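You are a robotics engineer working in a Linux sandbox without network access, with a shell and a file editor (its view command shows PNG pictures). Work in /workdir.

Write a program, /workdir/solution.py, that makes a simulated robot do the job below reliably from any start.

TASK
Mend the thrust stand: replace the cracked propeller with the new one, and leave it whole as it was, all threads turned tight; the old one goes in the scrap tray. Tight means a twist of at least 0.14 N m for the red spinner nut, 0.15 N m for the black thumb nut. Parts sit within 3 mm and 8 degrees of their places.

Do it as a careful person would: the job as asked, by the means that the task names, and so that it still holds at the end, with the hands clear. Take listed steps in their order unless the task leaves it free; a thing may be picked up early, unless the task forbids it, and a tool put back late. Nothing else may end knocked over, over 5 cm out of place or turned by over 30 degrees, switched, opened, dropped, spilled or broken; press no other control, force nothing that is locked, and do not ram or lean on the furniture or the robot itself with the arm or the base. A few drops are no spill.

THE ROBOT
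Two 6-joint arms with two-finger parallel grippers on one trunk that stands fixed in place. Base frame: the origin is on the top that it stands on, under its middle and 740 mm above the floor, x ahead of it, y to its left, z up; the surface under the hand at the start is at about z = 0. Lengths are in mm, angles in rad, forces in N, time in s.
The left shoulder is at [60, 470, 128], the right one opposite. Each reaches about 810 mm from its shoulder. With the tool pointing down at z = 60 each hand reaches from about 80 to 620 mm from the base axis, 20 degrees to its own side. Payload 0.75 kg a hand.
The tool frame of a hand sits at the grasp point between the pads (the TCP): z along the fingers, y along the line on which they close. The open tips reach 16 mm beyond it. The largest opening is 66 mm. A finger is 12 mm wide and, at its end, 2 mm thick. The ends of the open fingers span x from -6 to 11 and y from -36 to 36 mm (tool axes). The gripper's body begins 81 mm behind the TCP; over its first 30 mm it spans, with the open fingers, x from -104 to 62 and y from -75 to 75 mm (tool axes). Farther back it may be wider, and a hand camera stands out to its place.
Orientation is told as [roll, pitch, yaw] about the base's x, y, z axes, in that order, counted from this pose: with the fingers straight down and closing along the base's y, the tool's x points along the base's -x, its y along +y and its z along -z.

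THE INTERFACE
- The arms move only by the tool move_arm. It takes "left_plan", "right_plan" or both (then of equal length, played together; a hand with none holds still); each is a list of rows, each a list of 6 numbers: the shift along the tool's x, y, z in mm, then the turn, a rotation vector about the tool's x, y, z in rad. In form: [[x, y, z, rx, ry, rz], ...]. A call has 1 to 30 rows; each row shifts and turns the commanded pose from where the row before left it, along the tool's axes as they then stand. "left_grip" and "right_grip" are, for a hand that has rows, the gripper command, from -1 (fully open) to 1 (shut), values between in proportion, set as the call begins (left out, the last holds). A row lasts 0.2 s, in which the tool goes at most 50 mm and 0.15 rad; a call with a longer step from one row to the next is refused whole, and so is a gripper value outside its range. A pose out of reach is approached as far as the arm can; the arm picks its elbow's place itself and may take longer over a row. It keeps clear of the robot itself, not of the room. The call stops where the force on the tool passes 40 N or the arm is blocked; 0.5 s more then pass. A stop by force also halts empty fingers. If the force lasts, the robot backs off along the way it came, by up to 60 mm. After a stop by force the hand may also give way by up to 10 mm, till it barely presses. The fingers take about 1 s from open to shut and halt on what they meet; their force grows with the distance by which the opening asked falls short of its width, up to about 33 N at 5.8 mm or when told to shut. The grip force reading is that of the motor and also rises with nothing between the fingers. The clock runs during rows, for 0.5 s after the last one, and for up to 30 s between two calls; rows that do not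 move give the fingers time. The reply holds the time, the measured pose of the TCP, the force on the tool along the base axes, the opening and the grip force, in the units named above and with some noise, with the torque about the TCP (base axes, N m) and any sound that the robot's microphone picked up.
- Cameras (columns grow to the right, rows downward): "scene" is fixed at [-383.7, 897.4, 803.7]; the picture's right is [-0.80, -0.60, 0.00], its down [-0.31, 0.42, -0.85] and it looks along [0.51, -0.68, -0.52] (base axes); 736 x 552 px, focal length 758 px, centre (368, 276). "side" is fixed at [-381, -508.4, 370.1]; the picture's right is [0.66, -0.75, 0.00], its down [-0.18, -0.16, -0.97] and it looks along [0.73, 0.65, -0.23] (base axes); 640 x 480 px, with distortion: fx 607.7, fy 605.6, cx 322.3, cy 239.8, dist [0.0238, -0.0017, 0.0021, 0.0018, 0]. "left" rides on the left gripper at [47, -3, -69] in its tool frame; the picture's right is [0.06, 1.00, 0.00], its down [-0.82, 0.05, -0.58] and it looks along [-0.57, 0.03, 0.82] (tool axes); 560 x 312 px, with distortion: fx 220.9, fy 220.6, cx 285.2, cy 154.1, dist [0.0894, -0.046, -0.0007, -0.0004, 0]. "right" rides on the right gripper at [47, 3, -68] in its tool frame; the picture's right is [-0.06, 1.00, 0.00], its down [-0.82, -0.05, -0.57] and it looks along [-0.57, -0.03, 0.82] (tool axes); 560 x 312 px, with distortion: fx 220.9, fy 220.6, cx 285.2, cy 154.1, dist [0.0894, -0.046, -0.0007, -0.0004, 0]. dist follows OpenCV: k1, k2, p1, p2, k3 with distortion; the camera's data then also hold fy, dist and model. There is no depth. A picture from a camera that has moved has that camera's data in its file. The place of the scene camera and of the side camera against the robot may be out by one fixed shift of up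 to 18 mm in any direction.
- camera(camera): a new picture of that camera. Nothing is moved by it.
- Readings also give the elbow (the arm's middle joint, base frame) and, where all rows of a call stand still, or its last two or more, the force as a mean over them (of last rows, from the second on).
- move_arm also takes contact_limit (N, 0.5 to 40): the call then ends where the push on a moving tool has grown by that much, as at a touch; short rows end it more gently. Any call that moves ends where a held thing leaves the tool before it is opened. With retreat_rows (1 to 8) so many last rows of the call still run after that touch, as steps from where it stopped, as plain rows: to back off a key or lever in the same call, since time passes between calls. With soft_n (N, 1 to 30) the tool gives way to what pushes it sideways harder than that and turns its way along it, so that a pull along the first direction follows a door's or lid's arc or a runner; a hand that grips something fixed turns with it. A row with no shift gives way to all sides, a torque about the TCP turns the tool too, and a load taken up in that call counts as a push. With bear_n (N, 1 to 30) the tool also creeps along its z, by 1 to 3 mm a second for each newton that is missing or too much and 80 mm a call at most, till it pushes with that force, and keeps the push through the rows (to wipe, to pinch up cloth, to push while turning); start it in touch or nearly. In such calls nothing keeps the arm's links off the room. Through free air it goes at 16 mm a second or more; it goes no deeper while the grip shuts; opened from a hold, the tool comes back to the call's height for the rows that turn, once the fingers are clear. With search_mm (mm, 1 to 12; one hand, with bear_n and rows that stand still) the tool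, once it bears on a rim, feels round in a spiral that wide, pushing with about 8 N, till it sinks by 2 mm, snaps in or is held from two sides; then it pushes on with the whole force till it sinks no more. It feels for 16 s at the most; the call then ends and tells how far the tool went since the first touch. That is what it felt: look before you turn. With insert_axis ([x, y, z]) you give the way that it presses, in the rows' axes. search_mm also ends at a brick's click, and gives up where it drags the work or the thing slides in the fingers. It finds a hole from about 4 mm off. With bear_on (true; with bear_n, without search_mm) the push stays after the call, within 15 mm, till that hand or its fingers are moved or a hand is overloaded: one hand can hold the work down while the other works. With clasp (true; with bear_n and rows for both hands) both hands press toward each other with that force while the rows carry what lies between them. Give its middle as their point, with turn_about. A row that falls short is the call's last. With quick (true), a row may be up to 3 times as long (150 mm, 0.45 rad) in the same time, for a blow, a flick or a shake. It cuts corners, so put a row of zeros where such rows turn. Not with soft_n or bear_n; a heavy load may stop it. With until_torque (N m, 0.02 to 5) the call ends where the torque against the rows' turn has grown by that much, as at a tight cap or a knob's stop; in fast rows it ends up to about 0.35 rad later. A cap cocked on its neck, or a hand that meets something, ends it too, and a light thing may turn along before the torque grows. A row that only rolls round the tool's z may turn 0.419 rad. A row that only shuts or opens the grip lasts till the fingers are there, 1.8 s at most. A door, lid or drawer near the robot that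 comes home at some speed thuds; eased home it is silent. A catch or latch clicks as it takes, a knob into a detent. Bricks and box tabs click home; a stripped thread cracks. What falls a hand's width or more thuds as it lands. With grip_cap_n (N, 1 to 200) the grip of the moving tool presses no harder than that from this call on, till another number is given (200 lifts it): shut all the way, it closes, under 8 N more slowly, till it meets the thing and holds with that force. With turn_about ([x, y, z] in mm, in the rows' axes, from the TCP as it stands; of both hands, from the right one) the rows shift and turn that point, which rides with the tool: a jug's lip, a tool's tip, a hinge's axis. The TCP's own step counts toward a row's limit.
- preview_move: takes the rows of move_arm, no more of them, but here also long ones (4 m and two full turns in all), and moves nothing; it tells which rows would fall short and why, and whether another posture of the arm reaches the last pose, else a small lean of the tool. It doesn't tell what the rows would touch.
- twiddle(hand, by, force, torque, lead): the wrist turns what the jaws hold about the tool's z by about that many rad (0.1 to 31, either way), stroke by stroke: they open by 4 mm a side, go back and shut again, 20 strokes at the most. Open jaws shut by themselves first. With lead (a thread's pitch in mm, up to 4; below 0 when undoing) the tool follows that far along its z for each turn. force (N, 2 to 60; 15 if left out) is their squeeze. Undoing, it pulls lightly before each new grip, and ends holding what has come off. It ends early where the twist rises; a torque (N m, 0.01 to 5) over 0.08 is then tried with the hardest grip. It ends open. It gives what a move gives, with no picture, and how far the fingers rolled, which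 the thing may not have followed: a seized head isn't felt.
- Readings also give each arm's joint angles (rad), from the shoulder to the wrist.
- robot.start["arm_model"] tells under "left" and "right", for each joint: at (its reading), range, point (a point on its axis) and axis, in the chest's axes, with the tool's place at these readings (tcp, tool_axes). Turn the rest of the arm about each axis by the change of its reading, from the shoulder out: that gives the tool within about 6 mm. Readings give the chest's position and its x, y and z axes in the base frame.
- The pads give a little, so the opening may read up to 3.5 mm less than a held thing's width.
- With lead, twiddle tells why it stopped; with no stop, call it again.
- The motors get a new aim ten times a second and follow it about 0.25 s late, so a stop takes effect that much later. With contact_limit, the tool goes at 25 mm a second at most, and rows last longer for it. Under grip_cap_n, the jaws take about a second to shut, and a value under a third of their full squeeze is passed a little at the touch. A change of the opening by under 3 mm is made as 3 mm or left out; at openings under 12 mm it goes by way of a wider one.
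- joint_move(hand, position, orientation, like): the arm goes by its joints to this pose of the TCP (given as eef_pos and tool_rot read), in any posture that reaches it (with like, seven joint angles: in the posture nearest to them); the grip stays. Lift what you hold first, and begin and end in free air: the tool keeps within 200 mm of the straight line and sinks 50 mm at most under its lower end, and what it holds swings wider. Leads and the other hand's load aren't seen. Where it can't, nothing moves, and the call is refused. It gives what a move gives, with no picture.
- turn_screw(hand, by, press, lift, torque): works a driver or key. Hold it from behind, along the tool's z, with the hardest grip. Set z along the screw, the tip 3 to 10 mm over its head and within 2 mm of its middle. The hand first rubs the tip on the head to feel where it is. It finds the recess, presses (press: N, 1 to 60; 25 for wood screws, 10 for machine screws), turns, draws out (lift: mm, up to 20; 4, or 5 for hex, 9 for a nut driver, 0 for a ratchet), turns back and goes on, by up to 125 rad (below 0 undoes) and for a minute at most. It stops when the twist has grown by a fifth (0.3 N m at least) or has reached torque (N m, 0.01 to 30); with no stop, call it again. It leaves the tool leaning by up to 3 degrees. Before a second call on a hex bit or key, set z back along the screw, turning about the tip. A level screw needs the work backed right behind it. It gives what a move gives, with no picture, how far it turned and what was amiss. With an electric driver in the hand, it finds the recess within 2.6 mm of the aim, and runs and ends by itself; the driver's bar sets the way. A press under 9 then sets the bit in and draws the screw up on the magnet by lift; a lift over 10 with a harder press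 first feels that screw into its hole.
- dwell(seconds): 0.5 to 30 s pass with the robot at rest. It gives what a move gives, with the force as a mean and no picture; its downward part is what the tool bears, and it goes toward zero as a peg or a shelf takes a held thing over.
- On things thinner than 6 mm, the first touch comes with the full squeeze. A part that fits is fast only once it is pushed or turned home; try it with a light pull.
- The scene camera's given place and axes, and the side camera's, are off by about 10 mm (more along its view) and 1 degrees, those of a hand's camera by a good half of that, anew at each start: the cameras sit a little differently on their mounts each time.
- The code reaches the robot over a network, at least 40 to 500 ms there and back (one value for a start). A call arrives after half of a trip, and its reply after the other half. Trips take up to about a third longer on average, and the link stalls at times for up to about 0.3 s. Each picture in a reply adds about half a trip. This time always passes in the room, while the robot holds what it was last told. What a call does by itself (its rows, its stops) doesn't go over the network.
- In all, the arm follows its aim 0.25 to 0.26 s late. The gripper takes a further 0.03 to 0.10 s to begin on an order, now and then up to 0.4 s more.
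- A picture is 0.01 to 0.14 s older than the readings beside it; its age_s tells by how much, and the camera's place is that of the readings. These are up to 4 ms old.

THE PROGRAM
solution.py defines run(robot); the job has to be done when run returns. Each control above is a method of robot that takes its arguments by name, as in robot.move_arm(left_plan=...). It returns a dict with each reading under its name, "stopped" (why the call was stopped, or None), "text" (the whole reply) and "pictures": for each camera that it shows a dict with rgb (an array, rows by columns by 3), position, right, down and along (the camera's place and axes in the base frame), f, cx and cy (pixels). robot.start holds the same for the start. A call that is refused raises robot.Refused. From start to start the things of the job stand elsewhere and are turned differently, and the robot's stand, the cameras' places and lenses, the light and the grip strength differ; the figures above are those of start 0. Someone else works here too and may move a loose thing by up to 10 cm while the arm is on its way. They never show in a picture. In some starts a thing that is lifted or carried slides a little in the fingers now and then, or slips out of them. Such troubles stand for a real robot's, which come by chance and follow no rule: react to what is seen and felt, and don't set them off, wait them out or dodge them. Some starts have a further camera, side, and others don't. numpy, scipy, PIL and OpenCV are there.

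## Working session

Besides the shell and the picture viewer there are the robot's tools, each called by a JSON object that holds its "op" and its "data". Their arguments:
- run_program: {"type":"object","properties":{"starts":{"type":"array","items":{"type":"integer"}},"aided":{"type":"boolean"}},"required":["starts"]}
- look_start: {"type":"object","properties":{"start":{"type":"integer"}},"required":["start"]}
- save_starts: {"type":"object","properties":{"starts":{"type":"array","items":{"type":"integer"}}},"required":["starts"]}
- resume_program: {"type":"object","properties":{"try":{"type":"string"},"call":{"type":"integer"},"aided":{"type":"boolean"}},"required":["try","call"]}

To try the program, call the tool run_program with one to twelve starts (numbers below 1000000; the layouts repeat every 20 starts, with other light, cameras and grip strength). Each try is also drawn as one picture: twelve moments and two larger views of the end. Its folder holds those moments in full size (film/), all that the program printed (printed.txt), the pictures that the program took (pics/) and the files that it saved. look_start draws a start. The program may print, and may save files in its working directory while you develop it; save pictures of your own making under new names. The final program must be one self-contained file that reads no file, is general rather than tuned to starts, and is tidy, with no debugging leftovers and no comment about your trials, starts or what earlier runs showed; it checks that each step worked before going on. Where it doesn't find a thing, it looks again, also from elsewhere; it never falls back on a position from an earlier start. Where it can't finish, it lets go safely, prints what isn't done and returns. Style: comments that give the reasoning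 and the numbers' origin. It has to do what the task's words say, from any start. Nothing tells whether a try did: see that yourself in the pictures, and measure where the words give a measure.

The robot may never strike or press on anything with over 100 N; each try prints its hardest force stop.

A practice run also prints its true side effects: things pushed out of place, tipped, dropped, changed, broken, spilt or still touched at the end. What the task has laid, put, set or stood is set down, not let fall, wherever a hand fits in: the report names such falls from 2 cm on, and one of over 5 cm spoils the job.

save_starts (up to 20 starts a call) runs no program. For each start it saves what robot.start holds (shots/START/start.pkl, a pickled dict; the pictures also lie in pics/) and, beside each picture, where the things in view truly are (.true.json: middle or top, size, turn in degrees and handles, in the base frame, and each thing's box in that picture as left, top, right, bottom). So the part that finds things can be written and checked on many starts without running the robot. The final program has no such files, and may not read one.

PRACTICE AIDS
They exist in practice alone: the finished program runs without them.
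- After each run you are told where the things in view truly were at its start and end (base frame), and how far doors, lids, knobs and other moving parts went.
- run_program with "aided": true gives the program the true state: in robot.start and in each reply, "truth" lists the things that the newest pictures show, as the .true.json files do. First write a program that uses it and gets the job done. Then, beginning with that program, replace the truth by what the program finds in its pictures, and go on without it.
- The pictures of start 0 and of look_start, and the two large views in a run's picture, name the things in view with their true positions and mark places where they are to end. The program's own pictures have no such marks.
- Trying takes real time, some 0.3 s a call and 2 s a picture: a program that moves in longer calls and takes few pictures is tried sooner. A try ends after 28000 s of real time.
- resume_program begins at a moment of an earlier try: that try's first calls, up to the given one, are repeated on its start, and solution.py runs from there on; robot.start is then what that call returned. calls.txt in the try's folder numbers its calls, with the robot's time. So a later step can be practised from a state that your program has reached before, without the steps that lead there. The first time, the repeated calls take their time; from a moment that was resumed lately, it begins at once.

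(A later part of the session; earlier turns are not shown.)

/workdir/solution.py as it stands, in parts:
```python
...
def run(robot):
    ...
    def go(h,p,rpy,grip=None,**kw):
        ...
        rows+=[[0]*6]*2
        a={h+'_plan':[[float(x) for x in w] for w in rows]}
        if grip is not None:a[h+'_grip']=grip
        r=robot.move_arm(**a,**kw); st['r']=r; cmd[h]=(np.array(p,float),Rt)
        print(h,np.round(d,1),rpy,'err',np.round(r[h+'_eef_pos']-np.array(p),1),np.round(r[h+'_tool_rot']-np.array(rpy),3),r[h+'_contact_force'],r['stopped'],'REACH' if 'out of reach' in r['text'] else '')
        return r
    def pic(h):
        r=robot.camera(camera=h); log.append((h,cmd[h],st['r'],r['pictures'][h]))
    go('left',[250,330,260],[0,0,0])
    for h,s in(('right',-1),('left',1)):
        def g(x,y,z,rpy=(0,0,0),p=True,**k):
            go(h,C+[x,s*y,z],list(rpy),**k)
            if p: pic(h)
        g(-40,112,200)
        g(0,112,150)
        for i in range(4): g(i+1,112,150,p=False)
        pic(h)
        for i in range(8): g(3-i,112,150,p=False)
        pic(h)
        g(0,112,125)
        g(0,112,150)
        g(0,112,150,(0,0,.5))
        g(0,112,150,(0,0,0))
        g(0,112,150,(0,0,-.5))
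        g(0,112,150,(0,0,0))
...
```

{"op": "run_program", "data": {"starts": [4,19,24], "aided": true}}

```text
start 4: the program ran to its end; ended at 173 s after 139 calls; force stops 0; side effects: none; picture: runs/004_start4/film.png
truly, at the start (base frame, mm): new propeller middle [315.0, -275.0, 23.0], turned -86.0 degrees; propeller washer middle [315.0, 0.0, 65.0], turned -90.0 degrees; yellow wire guard middle [315.0, 0.0, 77.0], turned -90.0 degrees; red spinner nut middle [315.0, 0.0, 82.0], turned -90.0 degrees; black thumb nut middle [315.0, 112.0, 83.0], turned -90.0 degrees; black thumb nut middle [315.0, -112.0, 83.0], turned -90.0 degrees; cracked propeller middle [315.0, 0.0, 55.0], turned -90.0 degrees; scrap top [297.0, 233.0, 4.0], turned -164.0 degrees; scrap tray middle [297.0, 233.0, 14.0], turned -164.0 degrees; thrust stand leaflet middle [578.0, 90.0, 133.0], turned -100.0 degrees
truly, at the end (base frame, mm): new propeller middle [315.0, -275.0, 23.0], turned -86.0 degrees; propeller washer middle [315.0, 0.0, 65.0], turned -90.0 degrees; yellow wire guard middle [315.0, 0.0, 77.0], turned -90.0 degrees; red spinner nut middle [315.0, 0.0, 82.0], turned -90.0 degrees; black thumb nut middle [315.0, 112.0, 83.0], turned -90.0 degrees; black thumb nut middle [315.0, -112.0, 83.0], turned -90.0 degrees; cracked propeller middle [315.0, 0.0, 55.0], turned -90.0 degrees; scrap top [297.0, 233.0, 4.0], turned -164.0 degrees; scrap tray middle [297.0, 233.0, 14.0], turned -164.0 degrees; bench power supply middle [400.0, -520.0, 45.0], turned -90.0 degrees; thrust stand leaflet middle [578.0, 90.0, 133.0], turned -100.0 degrees
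left [  4.   0. -25.] [0, 0, 0] err [ 0.1 -2.8  4.9] [-0.009 -0.009  0.003] [0.5, -0.9, 0.6] None 
left [ 0.  0. 25.] [0, 0, 0] err [-1.9 -0.1 -6.7] [0.014 0.009 0.004] [-1.1, 0.5, -2.0] None 
left [0. 0. 0.] [0, 0, 0.5] err [-1.8 -0.2 -5.1] [ 0.017  0.001 -0.006] [0.4, -0.6, -1.6] None 
left [0. 0. 0.] [0, 0, 0] err [-1.9 -1.1 -4.5] [0.008 0.009 0.002] [0.6, -1.4, -0.4] None 
left [0. 0. 0.] [0, 0, -0.5] err [-1.1 -1.5 -4.6] [0.004 0.007 0.002] [0.5, -1.1, -0.1] None 
left [0. 0. 0.] [0, 0, 0] err [-0.7 -1.2 -4.3] [ 0.007  0.003 -0.009] [0.5, -0.9, -0.1] None 
left [0. 0. 0.] [0, 0, -1.0] err [-0.6 -1.1 -3.6] [0.    0.007 0.003] [0.1, -1.0, -0.6] None 
left [0. 0. 0.] [0, 0, -1.57] err [-0.3 -1.4 -3.5] [-0.002  0.004  0.002] [1.0, -1.6, 0.5] None 
left [0. 0. 0.] [0, 0.2, 0] err [-2.4 -0.4  1.1] [ 0.002  0.001 -0.012] [-2.2, 2.0, -1.4] None 
left [0. 0. 0.] [0, 0, 0] err [ 1.5 -1.2 -4.7] [ 0.007  0.007 -0.005] [2.5, -3.9, -0.5] None 
left [0. 0. 0.] [0, -0.2, 0] err [ 1.4 -0.7 -4.6] [ 0.009  0.006 -0.002] [2.2, -3.5, 1.1] None 
left [0. 0. 0.] [0, 0, 0] err [-2.3  0.8  0.4] [-0.005 -0.003  0.   ] [-1.7, 3.0, -0.4] None 
left [0. 0. 0.] [0.2, 0, 0] err [0.7 1.7 1.1] [-0.003  0.002 -0.004] [-1.9, 2.5, -0.8] None 
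left [0. 0. 0.] [0, 0, 0] err [-0.8 -2.1 -4.7] [0.009 0.004 0.   ] [1.3, -2.2, -0.4] None 
left [0. 0. 0.] [-0.2, 0, 0] err [-0.8 -1.7 -3.8] [0.012 0.003 0.002] [2.6, -2.8, -0.1] None 
left [0. 0. 0.] [0, 0, 0] err [1.3 2.8 0.8] [ 0.     0.    -0.002] [-0.6, 2.9, 1.0] None 
left [  0. -52.  10.] [0, 0, 0] err [1.  2.1 1.4] [ 0.    -0.003 -0.002] [-2.4, 3.8, -2.1] None 
left [  0. -60.   0.] [0, 0, 0] err [0.9 1.3 0. ] [ 0.002 -0.003 -0.003] [-2.0, 4.5, -1.3] None 
left [-40.   0.   0.] [0, 0, 0] err [ 1.6 -1.  -9.1] [ 0.017  0.002 -0.005] [3.1, -5.3, 1.5] None 
left [40.  0.  0.] [0, 0, 0] err [-1.3  0.5 -0.3] [ 0.002 -0.005  0.002] [-2.7, 3.5, -1.7] None 
left [ 0. 60.  0.] [0, 0, 0] err [-1.  -1.9 -8. ] [ 0.014  0.004 -0.002] [1.7, -3.0, 1.3] None 
left [-100.    0.    0.] [0, 0, 0] err [ 1.3 -0.9 -6.1] [ 0.012 -0.002 -0.004] [2.0, -3.7, 1.1] None 
left [  0. 100.   0.] [0, 0, 0] err [-0.6 -2.5 -2.2] [ 0.004 -0.005 -0.004] [1.4, -2.9, 0.3] None 
left [ 20.  40. -60.] [0, 0, -0.9] err [-0.3 -1.6  0.3] [ 0.003 -0.002 -0.003] [0.9, -1.7, 0.4] None 
left [  0.   0. 140.] [0, 0, -0.9] err [-1.5  0.3 -5.4] [ 0.003  0.011 -0.002] [-0.8, -0.2, -1.7] None 
left [ 15. 130.  20.] [0, 0, 0] err [ 0.2 -1.8 -0.7] [-0.005  0.    -0.014] [1.6, -1.6, -0.2] None

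start 19: the program ran to its end; ended at 213 s after 139 calls; force stops 0; side effects: none; picture: runs/004_start19/film.png
truly, at the start (base frame, mm): new propeller middle [315.0, -275.0, 23.0], turned -86.0 degrees; propeller washer middle [315.0, 0.0, 65.0], turned -90.0 degrees; yellow wire guard middle [315.0, 0.0, 77.0], turned -90.0 degrees; red spinner nut middle [315.0, 0.0, 82.0], turned -90.0 degrees; black thumb nut middle [315.0, 112.0, 83.0], turned -90.0 degrees; black thumb nut middle [315.0, -112.0, 83.0], turned -90.0 degrees; cracked propeller middle [315.0, 0.0, 55.0], turned -90.0 degrees; scrap top [339.0, 234.0, 4.0], turned 10.0 degrees; scrap tray middle [339.0, 234.0, 14.0], turned 10.0 degrees; thrust stand leaflet middle [643.0, 20.0, 133.0], turned -87.0 degrees
truly, at the end (base frame, mm): new propeller middle [315.0, -275.0, 23.0], turned -86.0 degrees; propeller washer middle [315.0, 0.0, 65.0], turned -90.0 degrees; yellow wire guard middle [315.0, 0.0, 77.0], turned -90.0 degrees; red spinner nut middle [315.0, 0.0, 82.0], turned -90.0 degrees; black thumb nut middle [315.0, 112.0, 83.0], turned -90.0 degrees; black thumb nut middle [315.0, -112.0, 83.0], turned -90.0 degrees; cracked propeller middle [315.0, 0.0, 55.0], turned -90.0 degrees; scrap top [339.0, 234.0, 4.0], turned 10.0 degrees; scrap tray middle [339.0, 234.0, 14.0], turned 10.0 degrees; bench power supply middle [400.0, -520.0, 45.0], turned -90.0 degrees
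 [  4.   0. -25.] [0, 0, 0] err [ 0.7 -1.9  4.4] [-0.008 -0.005  0.   ] [0.3, -0.5, 0.2] None 
left [ 0.  0. 25.] [0, 0, 0] err [-1.3  1.4 -8.2] [0.015 0.012 0.   ] [-0.3, 0.5, -0.6] None 
left [0. 0. 0.] [0, 0, 0.5] err [ 0.   0.7 -5.9] [ 0.016  0.    -0.005] [1.4, -1.6, -0.9] None 
left [0. 0. 0.] [0, 0, 0] err [-0.1  0.3 -5.4] [0.01  0.007 0.005] [-0.1, 0.1, -1.0] None 
left [0. 0. 0.] [0, 0, -0.5] err [ 0.3  0.2 -4.8] [0.005 0.009 0.004] [0.1, -0.2, -0.9] None 
left [0. 0. 0.] [0, 0, 0] err [ 0.   0.6 -4.4] [ 0.011  0.005 -0.003] [0.7, -1.2, -0.9] None 
left [0. 0. 0.] [0, 0, -1.0] err [ 0.   0.5 -4. ] [0.    0.01  0.005] [-0.5, -0.2, 0.5] None 
left [0. 0. 0.] [0, 0, -1.57] err [ 0.1  0.9 -3.6] [-0.005  0.011  0.006] [-0.5, 0.2, -1.1] None 
left [0. 0. 0.] [0, 0.2, 0] err [-2.   0.6  0.6] [ 0.002  0.001 -0.012] [-1.9, 2.9, -0.8] None 
left [0. 0. 0.] [0, 0, 0] err [ 2.4 -0.7 -5.3] [ 0.01   0.007 -0.004] [3.3, -2.8, 0.0] None 
left [0. 0. 0.] [0, -0.2, 0] err [ 2.6 -1.  -4.5] [ 0.014  0.006 -0.002] [1.6, -2.6, 0.3] None 
left [0. 0. 0.] [0, 0, 0] err [-1.7  0.5  0.3] [ 0.    -0.005  0.002] [-2.2, 2.7, -1.6] None 
left [0. 0. 0.] [0.2, 0, 0] err [0.8 2.6 0.3] [-0.003  0.002 -0.004] [-2.7, 3.6, 0.7] None 
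left [0. 0. 0.] [0, 0, 0] err [-0.5 -2.  -5.4] [0.012 0.003 0.   ] [1.2, -3.1, -0.4] None 
left [0. 0. 0.] [-0.2, 0, 0] err [-0.3 -2.7 -4.3] [ 0.01   0.003 -0.003] [2.5, -3.5, -0.2] None 
left [0. 0. 0.] [0, 0, 0] err [0.6 2.5 0. ] [-0.003  0.002 -0.005] [-1.9, 2.4, -0.6] None 
left [  0. -52.  10.] [0, 0, 0] err [ 1.6  3.2 -0.5] [ 0.     0.002 -0.005] [-3.0, 3.5, -1.2] None 
left [  0. -60.   0.] [0, 0, 0] err [ 2.1  2.3 -0.7] [ 0.002  0.002 -0.005] [-3.3, 5.1, -2.6] None 
left [-40.   0.   0.] [0, 0, 0] err [  2.3  -0.7 -10.1] [ 0.018  0.005 -0.003] [2.6, -4.0, 0.7] None 
left [40.  0.  0.] [0, 0, 0] err [-0.5  0.7 -0.2] [0.007 0.002 0.002] [-3.2, 5.1, -1.8] None 
left [ 0. 60.  0.] [0, 0, 0] err [-0.3 -2.6 -8.2] [ 0.018  0.007 -0.002] [2.6, -4.3, 0.9] None 
left [-100.    0.    0.] [0, 0, 0] err [ 2.7 -0.7 -6.9] [ 0.015  0.002 -0.002] [1.6, -4.0, 0.8] None 
left [  0. 100.   0.] [0, 0, 0] err [-0.3 -1.8 -2.5] [ 0.007  0.    -0.002] [1.3, -2.8, 0.3] None 
left [ 20.  40. -60.] [0, 0, -0.9] err [-0.6 -2.4 -0.9] [ 0.002 -0.003 -0.002] [2.0, -3.0, 1.1] None 
left [  0.   0. 140.] [0, 0, -0.9] err [-1.3  1.1 -6.9] [0.003 0.01  0.001] [0.0, -0.7, -1.4] None 
left [ 15. 130.  20.] [0, 0, 0] err [-0.5 -2.1  0.4] [-0.005 -0.004 -0.012] [2.0, -1.6, 1.9] None

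start 24: the program ran to its end; ended at 143 s after 139 calls; force stops 0; side effects: none; picture: runs/004_start24/film.png
truly, at the start (base frame, mm): new propeller middle [315.0, -275.0, 23.0], turned -86.0 degrees; propeller washer middle [315.0, 0.0, 65.0], turned -90.0 degrees; yellow wire guard middle [315.0, 0.0, 77.0], turned -90.0 degrees; red spinner nut middle [315.0, 0.0, 82.0], turned -90.0 degrees; black thumb nut middle [315.0, 112.0, 83.0], turned -90.0 degrees; black thumb nut middle [315.0, -112.0, 83.0], turned -90.0 degrees; cracked propeller middle [315.0, 0.0, 55.0], turned -90.0 degrees; scrap top [297.0, 233.0, 4.0], turned -164.0 degrees; scrap tray middle [297.0, 233.0, 14.0], turned -164.0 degrees; thrust stand leaflet middle [578.0, 90.0, 133.0], turned -100.0 degrees
truly, at the end (base frame, mm): new propeller middle [315.0, -275.0, 23.0], turned -86.0 degrees; propeller washer middle [315.0, 0.0, 65.0], turned -90.0 degrees; yellow wire guard middle [315.0, 0.0, 77.0], turned -90.0 degrees; red spinner nut middle [315.0, 0.0, 82.0], turned -90.0 degrees; black thumb nut middle [315.0, 112.0, 83.0], turned -90.0 degrees; black thumb nut middle [315.0, -112.0, 83.0], turned -90.0 degrees; cracked propeller middle [315.0, 0.0, 55.0], turned -90.0 degrees; scrap top [297.0, 233.0, 4.0], turned -164.0 degrees; scrap tray middle [297.0, 233.0, 14.0], turned -164.0 degrees; bench power supply middle [400.0, -520.0, 45.0], turned -90.0 degrees; thrust stand leaflet middle [578.0, 90.0, 133.0], turned -100.0 degrees
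.6, -1.6, 0.3] None 
left [  4.   0. -25.] [0, 0, 0] err [ 0.4 -1.2  4.1] [-0.007 -0.002  0.003] [0.2, -1.0, 1.1] None 
left [ 0.  0. 25.] [0, 0, 0] err [-0.5 -0.1 -5.9] [0.014 0.012 0.002] [-1.6, 1.0, -2.3] None 
left [0. 0. 0.] [0, 0, 0.5] err [ 0.  -0.2 -5.4] [ 0.018  0.001 -0.006] [-0.1, 0.0, -1.2] None 
left [0. 0. 0.] [0, 0, 0] err [-0.3  0.  -6.6] [0.012 0.01  0.003] [-0.1, -0.4, -0.7] None 
left [0. 0. 0.] [0, 0, -0.5] err [ 0.1  0.3 -6.3] [0.007 0.012 0.006] [1.2, -1.5, -1.0] None 
left [0. 0. 0.] [0, 0, 0] err [-0.4 -1.  -5.8] [ 0.007  0.009 -0.01 ] [1.5, -1.0, -0.3] None 
left [0. 0. 0.] [0, 0, -1.0] err [-0.5  0.5 -5.4] [0.    0.016 0.01 ] [1.1, 0.4, -0.8] None 
left [0. 0. 0.] [0, 0, -1.57] err [-0.2  0.2 -5.2] [-0.009  0.012  0.008] [-0.1, -0.3, -1.3] None 
left [0. 0. 0.] [0, 0.2, 0] err [-0.9 -0.7  0.3] [-0.003 -0.001 -0.009] [0.0, 0.7, 0.7] None 
left [0. 0. 0.] [0, 0, 0] err [ 2.7 -0.5 -5.4] [ 0.005  0.007 -0.002] [2.9, -3.6, 0.8] None 
left [0. 0. 0.] [0, -0.2, 0] err [ 1.9 -0.1 -5.5] [ 0.007  0.012 -0.002] [2.6, -3.1, 0.5] None 
left [0. 0. 0.] [0, 0, 0] err [-1.1  0.5  0.4] [0.    0.    0.001] [-1.9, 3.2, 0.2] None 
left [0. 0. 0.] [0.2, 0, 0] err [1.1 2.  0.6] [-0.001  0.003  0.005] [-1.7, 2.8, -0.8] None 
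left [0. 0. 0.] [0, 0, 0] err [ 0.2 -2.5 -6.4] [ 0.011  0.005 -0.002] [1.9, -2.4, 0.2] None 
left [0. 0. 0.] [-0.2, 0, 0] err [-0.6 -2.3 -5.6] [0.01  0.005 0.   ] [2.0, -2.5, 1.2] None 
left [0. 0. 0.] [0, 0, 0] err [0.4 2.6 0.4] [0.    0.    0.004] [-1.8, 3.6, -0.9] None 
left [  0. -52.  10.] [0, 0, 0] err [0.6 3.8 0.7] [0.    0.002 0.004] [-1.8, 3.3, -0.7] None 
left [  0. -60.   0.] [0, 0, 0] err [2.3 2.3 0.1] [0.004 0.002 0.003] [-2.9, 4.7, -1.9] None 
left [-40.   0.   0.] [0, 0, 0] err [  0.7   0.2 -11.5] [0.018 0.005 0.   ] [2.0, -4.9, 0.4] None 
left [40.  0.  0.] [0, 0, 0] err [-1.6  0.  -2.1] [0.004 0.    0.007] [-2.4, 5.3, -2.4] None 
left [ 0. 60.  0.] [0, 0, 0] err [-1.8 -2.2 -9.6] [0.014 0.007 0.006] [2.3, -3.7, -0.6] None 
left [-100.    0.    0.] [0, 0, 0] err [ 2.8 -0.3 -6.3] [0.012 0.002 0.004] [1.5, -3.4, 0.6] None 
left [  0. 100.   0.] [0, 0, 0] err [-1.2 -1.5 -2.9] [ 0.006 -0.001  0.003] [1.2, -3.1, 0.4] None 
left [ 20.  40. -60.] [0, 0, -0.9] err [ 1.  -1.7 -0.2] [ 0.    -0.003 -0.002] [1.0, -1.0, 0.5] None 
left [  0.   0. 140.] [0, 0, -0.9] err [-1.   1.5 -7. ] [ 0.002  0.014 -0.002] [-0.4, -0.2, -2.4] None 
left [ 15. 130.  20.] [0, 0, 0] err [ 0.5 -0.9 -1.9] [-0.009  0.    -0.012] [1.3, -1.0, 1.7] None
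```

```bash
cd /workdir; head -20 runs/004_start4/printed.txt; head -30 runs/004_start4/calls.txt | tr '\n' ';'
cat > dev/lib.py <<'EOF'
import numpy as np, cv2, pickle
from scipy.spatial.transform import Rotation as Ro
from scipy.spatial import cKDTree
from scipy.optimize import least_squares
np.set_printoptions(precision=2,suppress=True,linewidth=170)
R0=np.diag([-1.,1,-1])
def rot(rpy): return Ro.from_euler('xyz',rpy).as_matrix()@R0
def T_(R=np.eye(3),p=(0,0,0)):
    T=np.eye(4);T[:3,:3]=R;T[:3,3]=p;return T
def exp6(v): return T_(cv2.Rodrigues(np.array(v[3:],float))[0],v[:3])
def log6(T): return np.r_[T[:3,3],Ro.from_matrix(T[:3,:3]).as_rotvec()]
inv=np.linalg.inv
def camT(p):
    R=np.c_[p['right'],p['down'],p['along']];u,_,v=np.linalg.svd(R);return T_(u@v,p['position'])
def toolT(r,h): return T_(rot(r[h+'_tool_rot']),r[h+'_eef_pos'])
def proj(p,T,X):
    Xc=(X-T[:3,3])@T[:3,:3]; z=np.maximum(Xc[:,2],1e-3)
    x=Xc[:,0]/z;y=Xc[:,1]/z
    k1,k2,p1,p2,k3=p.get('dist',np.zeros(5))
    r2=np.minimum(x*x+y*y,2.4);k=1+k1*r2+k2*r2*r2
    xd=x*k+2*p1*x*y+p2*(r2+2*x*x);yd=y*k+p1*(r2+2*y*y)+2*p2*x*y
    return np.c_[xd*p['f']+p['cx'],yd*p.get('fy',p['f'])+p['cy']]
def yellow(rgb):
    h=cv2.cvtColor(rgb,cv2.COLOR_RGB2HSV)
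    return (h[...,0]>=19)&(h[...,0]<=34)&(h[...,1]>130)&(h[...,2]>50)
EOF
cat > dev/fitguard.py <<'EOF'
from lib import *
import sys
def model(g):
    P=[];Tn=[]
    r1,z1,r2,z2,r3,z3,z4,z5,r0,z0=g
    for r,z in((r1,z1),(r2,z2),(r3,z3),(r3,z4),(r3,z5)):
        a=np.linspace(0,2*np.pi,360,endpoint=False)
        P.append(np.c_[r*np.cos(a),r*np.sin(a),z+0*a]);Tn.append(np.c_[-np.sin(a),np.cos(a),0*a])
    for a in np.radians(22.5+45*np.arange(8)):
        K=np.array([[r*np.cos(a),r*np.sin(a),z] for r,z in((r0,z0),(r1,z1),(r2,z2),(r3,z3),(r3,z5))])
        for A,B in zip(K,K[1:]):
            t=np.linspace(0,1,25)[:,None];P.append(A+t*(B-A));Tn.append(0*t+(B-A)/np.linalg.norm(B-A))
    return np.vstack(P),np.vstack(Tn)
def solid():
    x,y=np.meshgrid(np.arange(-21,22.,1.5),np.arange(-21,22.,1.5));x=x.ravel();y=y.ravel()
    m=np.hypot(x,y)<21;k=(abs(x)<15)&(abs(y)<17)
    return np.vstack([np.c_[x,y,0*x+103][m],np.c_[x,y+111,0*x+73][k],np.c_[x,y-111,0*x+73][k]])
S=solid()
def assoc(p,T,g,pts,gate):
    P,Tn=model(g);A=np.vstack([P,S]);uv=proj(p,T,A)
    d,i=cKDTree(uv).query(pts);m=(d<gate)&(i<len(P));i=i[m]
    t=proj(p,T,P[i]+.1*Tn[i])-uv[i];t/=np.linalg.norm(t,axis=1)[:,None]
    return i,pts[m],np.c_[-t[:,1],t[:,0]]
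def fit(p,T,g,pts,gates):
    P,_=model(g)
    for gate in gates:
        i,q,n=assoc(p,T,g,pts,gate)
        f=lambda v:((proj(p,T@exp6(v),P[i])-q)*n).sum(1)
        r=f(np.zeros(6));J=np.array([(f(e*1e-4)-r)/1e-4 for e in np.eye(6)]).T
        w=1/(1+(r/(gate/3))**2)
        v=-np.linalg.solve(J.T@(J*w[:,None])+np.diag([1,1,1,1e4,1e4,1e4])*gate**2*.1,J.T@(w*r));T=T@exp6(v)
    return T,len(i)/len(pts),r.std()
if __name__=='__main__':
    g=np.array([45,96,75,86,98,73,55,36.5,19,103.])
    D=[]
    for run in('004_start4','004_start19','004_start24'):
        s,L=pickle.load(open(f'../runs/{run}/log.pkl','rb'));C=T_(p=(315,0,0))
        E={}
        for h,cmd,r,p in L:
            pts=np.argwhere(yellow(p['rgb']))[:,::-1]+0.
            pts=pts[np.random.permutation(len(pts))[:2000]]
            T0=inv(C)@camT(p)
            c=[fit(p,T0@E[h],g,pts,[20,15,10,10,8,6,5,5,4,4,4,4])] if h in E else []
            if not c or c[0][2]>1.6:
              for a in(-.06,0,.06):
                for b in(-.06,0,.06): c.append(fit(p,T0@E.get(h,np.eye(4))@exp6([0,0,0,a,b,0]),g,pts,[30,30,20,20,15,15,10,10,8,6,5,5,4,4,4]))
            T,fr,sd=min(c,key=lambda c:c[2]-c[1]);E[h]=inv(T0)@T
            D.append([run,h,cmd,r,p,pts,T])
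    for it in range(6):
        H=np.zeros((10,10));b=np.zeros(10)
        for d in D:
            p,pts,T=d[4:]
            T,fr,sd=fit(p,T,g,pts,[6,5,4,4,4,4]);d[6]=T
            i,q,n=assoc(p,T,g,pts,4)
            f=lambda v:((proj(p,T@exp6(v[:6]),model(g+v[6:])[0][i])-q)*n).sum(1)
            r=f(np.zeros(16));J=np.array([(f(e*1e-4)-r)/1e-4 for e in np.eye(16)]).T
            Q=J[:,6:]-J[:,:6]@np.linalg.lstsq(J[:,:6],J[:,6:],rcond=None)[0]
            H+=Q.T@Q;b+=Q.T@r
            if it==5:
                Tt=toolT(d[3],d[1]);X=inv(Tt)@camT(p);Tw=C@T@inv(X)
                print(d[0],d[1],d[2][0],np.array(d[3][d[1]+'_tool_rot']),Tw[:3,3]-Tt[:3,3],np.degrees(log6(Tw@inv(Tt))[3:]),round(fr,2),round(sd,2))
        H[4,4]+=1e9;H[7,7]+=1e9
        g=g-np.linalg.solve(H,b);print(g)
    pickle.dump(D,open('D1.pkl','wb'))
EOF
cd dev; time python3 fitguard.py > o.txt; head -45 o.txt; tail -30 o.txt
```

```text
left [-71.6 182.7  -6.7] [0, 0, 0] err [-0.3 -1.7 -0.2] [-0.007 -0.004  0.002] [1.8, -0.3, 1.5] None 
right [ 15.2  14.  -96.4] [0, 0, 0] err [-2.2  0.7  4.6] [ 0.007 -0.004  0.002] [-0.1, 0.0, 0.5] None 
right [ 40.   0. -50.] [0, 0, 0] err [-1.4  1.9  4.7] [ 0.007 -0.004  0.   ] [-1.5, 0.1, 0.6] None 
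right [1. 0. 0.] [0, 0, 0] err [-2.3  1.9  3.5] [ 0.004 -0.002  0.   ] [-0.7, -0.9, 1.0] None 
right [1. 0. 0.] [0, 0, 0] err [-2.5  1.4  2.6] [0.002 0.    0.002] [-1.1, -1.5, 0.8] None 
right [1. 0. 0.] [0, 0, 0] err [-2.6  0.7  1.8] [0.    0.002 0.002] [-0.9, -1.8, -0.5] None 
right [1. 0. 0.] [0, 0, 0] err [-3.4  0.8  1.8] [0.    0.002 0.002] [-2.1, -2.6, -0.8] None 
right [-1.  0.  0.] [0, 0, 0] err [-2.3  0.8  1.7] [0.002 0.002 0.002] [-2.3, -1.6, 0.1] None 
right [-1.  0.  0.] [0, 0, 0] err [-1.2  0.8  1.7] [0.    0.002 0.002] [-0.4, 0.1, -0.1] None 
right [-1.  0.  0.] [0, 0, 0] err [-0.2  0.7  1.6] [0.    0.002 0.002] [0.1, 0.6, 1.2] None 
right [-1.  0.  0.] [0, 0, 0] err [0.6 0.6 1.3] [0.    0.002 0.002] [1.6, 0.8, 1.0] None 
right [-1.  0.  0.] [0, 0, 0] err [1.5 0.5 1.1] [0.    0.002 0.002] [1.4, 1.5, 0.8] None 
right [-1.  0.  0.] [0, 0, 0] err [ 2.1 -0.2 -0.8] [-0.002  0.003  0.   ] [1.3, 2.0, 0.8] None 
right [-1.  0.  0.] [0, 0, 0] err [ 2.8 -0.4 -1.3] [-0.003  0.003 -0.001] [1.7, 2.1, 0.0] None 
right [-1.  0.  0.] [0, 0, 0] err [ 3.6 -0.5 -1.4] [-0.003  0.005 -0.001] [1.7, 2.1, 2.0] None 
right [  4.   0. -25.] [0, 0, 0] err [0.7 1.3 5.2] [ 0.007 -0.004 -0.002] [0.0, 0.1, 1.2] None 
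right [ 0.  0. 25.] [0, 0, 0] err [-1.2 -1.  -7. ] [-0.015  0.012 -0.002] [-0.4, -0.7, -0.9] None 
right [0. 0. 0.] [0, 0, 0.5] err [-0.5  0.3 -5.8] [-0.005  0.012 -0.008] [0.5, 0.9, -1.0] None 
right [0. 0. 0.] [0, 0, 0] err [-0.3  0.5 -5.4] [-0.009  0.007  0.002] [1.0, 0.2, 0.7] None 
right [0. 0. 0.] [0, 0, -0.5] err [-0.2  0.2 -4.9] [-0.01   0.001  0.009] [0.3, -0.3, -0.1] None 
1 2.7 s move_arm;2 4.7 s move_arm;3 4.9 s camera;4 6.8 s move_arm;5 7.1 s camera;6 8.6 s move_arm;7 10.0 s move_arm;8 11.3 s move_arm;9 12.7 s move_arm;10 13.0 s camera;11 14.5 s move_arm;12 15.8 s move_arm;13 17.2 s move_arm;14 18.6 s move_arm;15 20.0 s move_arm;16 21.3 s move_arm;17 22.7 s move_arm;18 24.1 s move_arm;19 24.3 s camera;20 26.1 s move_arm;21 26.3 s camera;22 28.0 s move_arm;23 28.3 s camera;24 30.6 s move_arm;25 30.8 s camera;26 33.1 s move_arm;27 33.4 s camera;28 35.7 s move_arm;29 36.0 s camera;30 38.3 s move_arm;[  44.87   96.05   73.92   86.33   98.     73.34   55.16   36.5  1700.88 -348.98]
[     44.59      96.17      73.16      86.35      98.        73.48      55.23      36.5   615990.77 -165406.63]
[  44.87   96.05   73.92   86.33   98.     73.34   55.16   36.5  1700.88 -348.98]
[     44.59      96.17      73.16      86.35      98.        73.48      55.23      36.5   615990.77 -165406.63]Traceback (most recent call last):
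  File "/workdir/dev/fitguard.py", line 63, in <module>
    g=g-np.linalg.solve(H,b);print(g)
        ~~~~~~~~~~~~~~~^^^^^
    r = gufunc(a, b, signature=signature)
    raise LinAlgError("Singular matrix")
numpy.linalg.LinAlgError: Singular matrix

real	1m42.908s
user	2m0.875s
sys	0m0.391s
```

```bash
cd /workdir/dev; export OMP_NUM_THREADS=1 OPENBLAS_NUM_THREADS=1; sed -i 's/H\[7,7\]+=1e9/H[7,7]+=1e9;H[8,8]+=1e9/; s/range(6):$/range(3):/; s/it==5/it==2/; s/45,96,75,86,98,73,55,36.5/44.6,96,73.2,86.3,98,73.5,55.2,36.5/' fitguard.py; time python3 fitguard.py > o.txt; cut -c5- o.txt | head -58; tail -1 o.txt
```

```text
.29  95.5   72.24  85.8   98.    73.56  55.1   36.5   19.   103.33]
.07  94.83  71.71  84.96  98.    73.43  54.92  36.5   19.   103.1 ]
start4 right [ 275. -112.  200.] [ 0.01 -0.    0.  ] [-6.15 -5.09 19.63] [-1.91 -0.19 -2.42] 0.83 1.28
start4 right [ 315. -112.  150.] [ 0.01 -0.    0.  ] [-1.   -8.47 15.35] [-0.58  1.84 -1.7 ] 0.74 1.68
start4 right [ 319. -112.  150.] [0. 0. 0.] [ -0.93 -10.56  12.38] [ 1.24  1.22 -1.37] 0.68 1.69
start4 right [ 311. -112.  150.] [-0.    0.01 -0.  ] [-1.65 -9.22 14.32] [ 0.16  1.55 -1.76] 0.7 1.69
start4 right [ 315. -112.  125.] [ 0.01 -0.   -0.  ] [-1.34 -9.12 13.85] [ 0.37  1.74 -1.37] 0.66 1.77
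start4 right [ 315. -112.  150.] [-0.01  0.01 -0.  ] [-1.16 -9.58 12.74] [ 0.77  1.46 -1.68] 0.67 1.7
start4 right [ 315. -112.  150.] [-0.01  0.01  0.49] [-1.78 -7.46 15.77] [-1.41 -0.77 -2.57] 0.93 1.57
start4 right [ 315. -112.  150.] [-0.01  0.01  0.  ] [-0.83 -9.22 14.06] [ 0.31  1.58 -1.42] 0.69 1.71
start4 right [ 315. -112.  150.] [-0.01  0.   -0.49] [-3.02 -6.36 15.47] [ 0.13  2.73 -2.17] 0.81 1.62
start4 right [ 315. -112.  150.] [-0.01  0.01  0.  ] [-1.12 -9.76 13.68] [ 0.51  1.53 -1.46] 0.67 1.71
start4 right [ 315. -112.  150.] [0.   0.01 0.99] [ 2.66 -7.72 14.4 ] [-0.67 -0.85 -2.22] 0.83 1.27
start4 right [ 315. -112.  150.] [0.01 0.01 1.56] [ 5.88 -5.19 16.31] [-0.78 -0.57 -2.21] 0.83 1.19
start4 right [ 315. -112.  150.] [0.   0.2  0.01] [-0.36 -9.94 13.24] [ 0.41  1.12 -1.82] 0.74 1.52
start4 right [ 315. -112.  150.] [-0.01  0.01  0.  ] [-1.32 -9.42 13.33] [ 0.51  1.29 -1.45] 0.66 1.68
start4 right [ 315. -112.  150.] [-0.01 -0.19  0.  ] [-1.76 -9.31 13.38] [ 0.65  2.05 -1.62] 0.64 1.67
start4 right [ 315. -112.  150.] [ 0.   -0.01  0.  ] [-1.69 -9.24 12.61] [ 0.6   1.05 -1.78] 0.68 1.67
start4 right [ 315. -112.  150.] [0.19 0.01 0.  ] [ -0.81 -10.47  13.32] [-0.04  2.24 -1.65] 0.71 1.68
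start4 right [ 315. -112.  150.] [0. 0. 0.] [-1.5  -9.62 13.69] [ 0.43  1.5  -1.78] 0.68 1.66
start4 right [ 315. -112.  150.] [-0.19  0.    0.  ] [-1.06 -8.82 14.07] [ 1.14  1.2  -1.44] 0.68 1.77
start4 right [ 315. -112.  150.] [-0.01  0.01  0.  ] [-0.8  -9.49 12.99] [ 0.69  1.51 -1.48] 0.68 1.67
start4 right [315. -60. 160.] [0. 0. 0.] [-1.59 -5.89 15.37] [-1.04  1.44 -2.02] 0.74 1.7
start4 right [315.   0. 160.] [-0.  0.  0.] [ -2.54 -10.6   17.25] [ 2.42  1.24 -1.7 ] 0.7 1.67
start4 right [275.   0. 160.] [-0.01  0.01  0.01] [-4.05 -8.79 16.28] [ 1.5   0.73 -1.5 ] 0.79 1.52
start4 right [315.   0. 160.] [ 0.  0. -0.] [ -2.03 -10.55  16.79] [ 2.2   1.56 -1.58] 0.7 1.59
start4 right [315. -60. 160.] [-0.01  0.01  0.  ] [-1.2  -8.02 14.6 ] [ 0.19  1.57 -1.77] 0.68 1.66
start4 right [215. -60. 160.] [-0.01  0.    0.  ] [-4.67 -6.11 14.71] [-0.79  0.58 -2.45] 0.86 1.19
start4 right [ 215. -160.  160.] [-0.  0.  0.] [-5.38 -8.07 15.62] [-0.94  0.84 -2.55] 0.85 1.18
start4 right [ 235. -200.  100.] [ 0.  -0.   0.9] [  1.94 -15.23  20.07] [-1.6   0.87 -1.11] 0.9 1.28
start4 right [ 235. -200.  240.] [-0.    0.01  0.9 ] [ 1.85 -8.98 25.9 ] [-1.91  0.73 -2.15] 0.72 0.89
start4 left [275. 112. 200.] [-0. -0.  0.] [2.71 1.6  7.48] [-0.89  1.32  0.39] 0.82 1.43
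start4 left [315. 112. 150.] [-0.01 -0.01  0.  ] [6.56 4.13 3.63] [-2.31  2.25 -0.14] 0.69 1.65
start4 left [319. 112. 150.] [-0. -0.  0.] [6.29 4.53 3.17] [-2.54  2.3   0.01] 0.65 1.63
start4 left [311. 112. 150.] [0. 0. 0.] [5.71 4.34 2.41] [-2.7   1.73 -0.07] 0.69 1.68
start4 left [315. 112. 125.] [-0.01 -0.01  0.  ] [6.31 5.46 1.24] [-3.81  2.59 -0.07] 0.64 1.7
start4 left [315. 112. 150.] [0.01 0.01 0.  ] [5.65 4.55 2.37] [-2.6   2.11  0.13] 0.64 1.68
start4 left [315. 112. 150.] [0.02 0.   0.49] [4.7  7.9  2.99] [-3.16  2.91  0.3 ] 0.83 1.63
start4 left [315. 112. 150.] [0.01 0.01 0.  ] [6.   4.48 2.48] [-2.68  2.16 -0.17] 0.67 1.63
start4 left [315. 112. 150.] [ 0.    0.01 -0.5 ] [ 2.59 -1.46  4.95] [-0.97 -0.04  0.7 ] 0.91 1.51
start4 left [315. 112. 150.] [ 0.01  0.   -0.01] [6.34 4.85 2.79] [-2.76  2.24 -0.26] 0.66 1.73
start4 left [315. 112. 150.] [ 0.    0.01 -1.  ] [ 1.94 -4.14  3.27] [-1.68  0.43  0.54] 0.78 1.3
start4 left [315. 112. 150.] [-0.    0.   -1.57] [-0.09 -6.36  4.11] [-1.38  1.15  0.08] 0.8 1.21
start4 left [315. 112. 150.] [ 0.    0.2  -0.01] [ 3.1   8.8  -2.99] [-7.32 -0.39  0.45] 0.69 1.71
start4 left [315. 112. 150.] [ 0.01  0.01 -0.01] [5.66 4.11 3.42] [-2.37  1.83 -0.11] 0.66 1.69
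start4 left [315. 112. 150.] [ 0.01 -0.19 -0.  ] [5.63 4.43 5.24] [-2.07  2.37 -0.52] 0.56 1.63
start4 left [315. 112. 150.] [-0.01 -0.    0.  ] [5.98 4.71 2.28] [-2.83  2.11 -0.17] 0.69 1.67
start4 left [315. 112. 150.] [ 0.2  0.  -0. ] [5.71 4.24 1.9 ] [-2.45  2.3  -0.08] 0.65 1.74
start4 left [315. 112. 150.] [0.01 0.   0.  ] [6.66 4.04 3.1 ] [-2.36  2.44 -0.27] 0.67 1.66
start4 left [315. 112. 150.] [-0.19  0.    0.  ] [7.06 3.84 4.53] [-1.99  2.11  0.15] 0.67 1.59
start4 left [315. 112. 150.] [ 0.  0. -0.] [6.21 4.79 3.06] [-2.69  2.27 -0.14] 0.66 1.67
start4 left [315.  60. 160.] [ 0. -0. -0.] [6.09 1.85 5.25] [-1.45  2.51  0.03] 0.65 1.62
start4 left [315.   0. 160.] [ 0. -0. -0.] [3.95 4.71 7.41] [-4.56  0.97 -0.8 ] 0.64 1.72
start4 left [275.   0. 160.] [ 0.02  0.   -0.01] [3.94 3.59 5.49] [-4.06  1.9  -0.6 ] 0.82 1.64
start4 left [315.   0. 160.] [ 0.   -0.01  0.  ] [5.73 4.94 6.38] [-4.48  2.05 -0.51] 0.66 1.69
start4 left [315.  60. 160.] [ 0.01  0.   -0.  ] [5.64 2.8  3.21] [-2.57  1.87 -0.38] 0.64 1.66
start4 left [215.  60. 160.] [ 0.01 -0.   -0.  ] [1.73 1.99 3.99] [-1.61  1.48  0.31] 0.81 1.24
start4 left [215. 160. 160.] [ 0.   -0.01 -0.  ] [0.45 2.62 5.5 ] [-0.78  1.13  0.82] 0.8 1.12
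[ 43.89  93.87  71.36  83.87  98.    73.07  54.68  36.5   19.   102.35]
real	1m34.616s
user	1m33.008s
sys	0m0.375s
```

```bash
cd /workdir/dev; cat > v1.py <<'EOF'
from fitguard import *
D=pickle.load(open('D1.pkl','rb'))
g=np.array([44.07,94.83,71.71,84.96,98,73.43,54.92,36.5,19,103.1])
out=[]
for k in(1,21,25,27):
    p,pts,T=D[k][4:]
    im=cv2.resize(p['rgb'],None,fx=3,fy=3,interpolation=cv2.INTER_CUBIC)
    for u in proj(p,T,model(g)[0]): cv2.circle(im,tuple(int(x) for x in np.round(u*3+1)),1,(255,0,255),-1)
    out.append(im[:750,{1:700,21:350,25:600,27:400}[k]:][:,:950])
cv2.imwrite('/tmp/m.png',np.vstack([np.hstack(out[:2]),np.hstack(out[2:])])[...,::-1])
EOF
python3 v1.py
```

```text
(no output)
```

View /tmp/m.png

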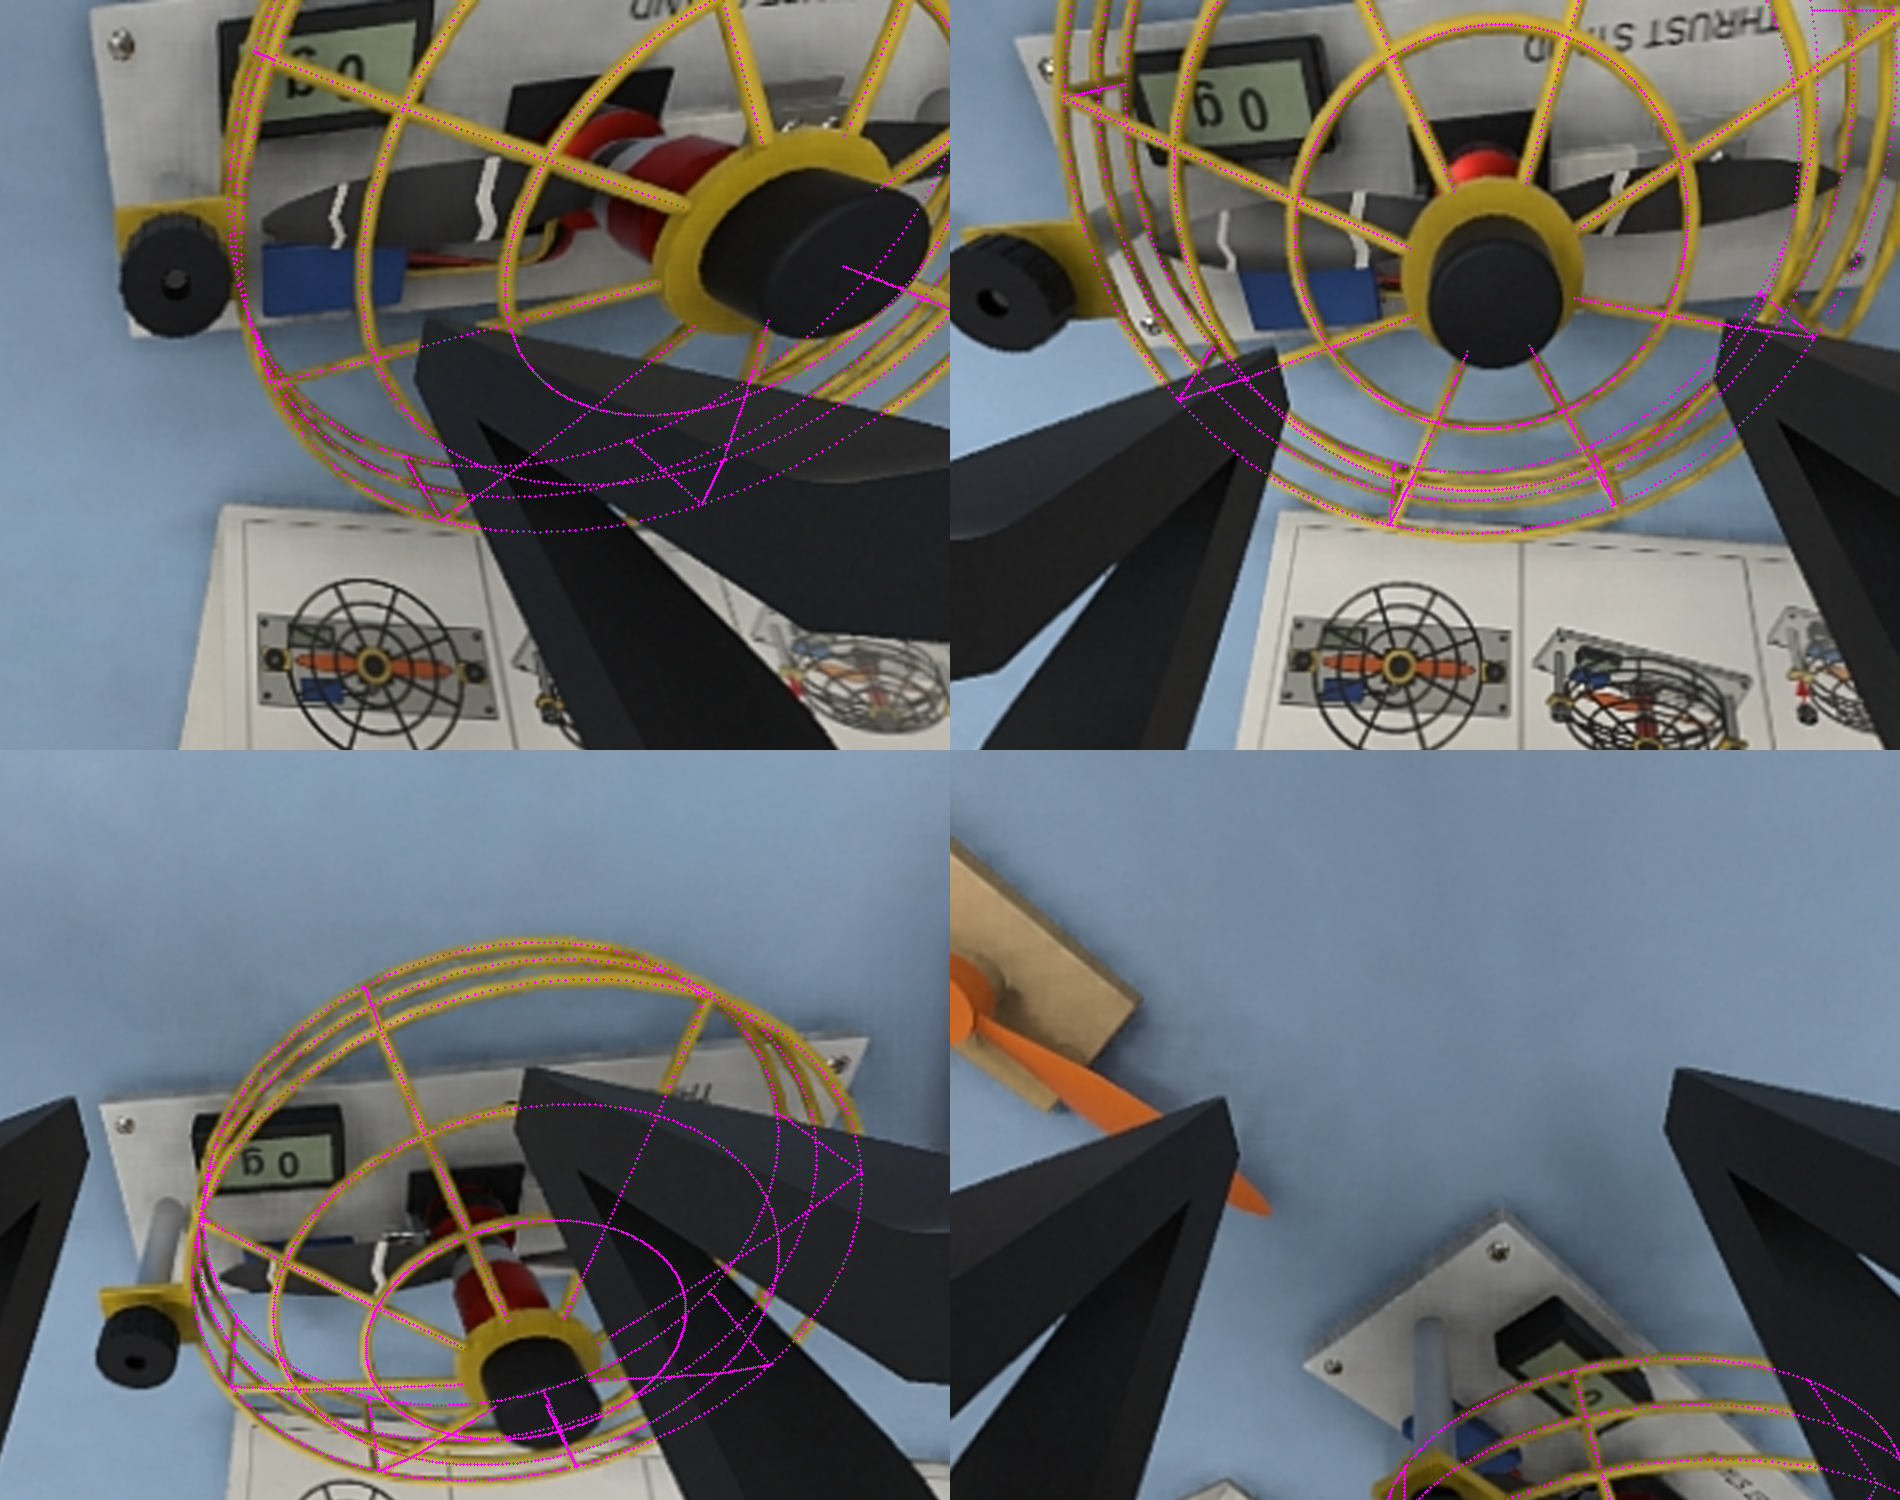

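```bash
cd /workdir; python3 - <<'EOF'
s=open('solution.py').read()
i=s.index("    go('left',[250,330,260]")
s=s[:i]+'''    for h,s in(('right',-1),('left',1)):
        go(h,[170,s*200,240],[0,0,0])
        go(h,[150,s*200,90],[0,0.3,0])
        for g in(-1,-.6,-.2,.2,.45,.7,1):
            r=robot.move_arm(**{h+'_plan':[[0]*6],h+'_grip':g}); st['r']=r; print(r['t'],r[h+'_gripper_width'],r[h+'_gripper_force'])
            pic(h)
    pickle.dump((robot.start,log),open('log.pkl','wb'))
'''
open('solution.py','w').write(s)
EOF
```

```text
(no output)
```

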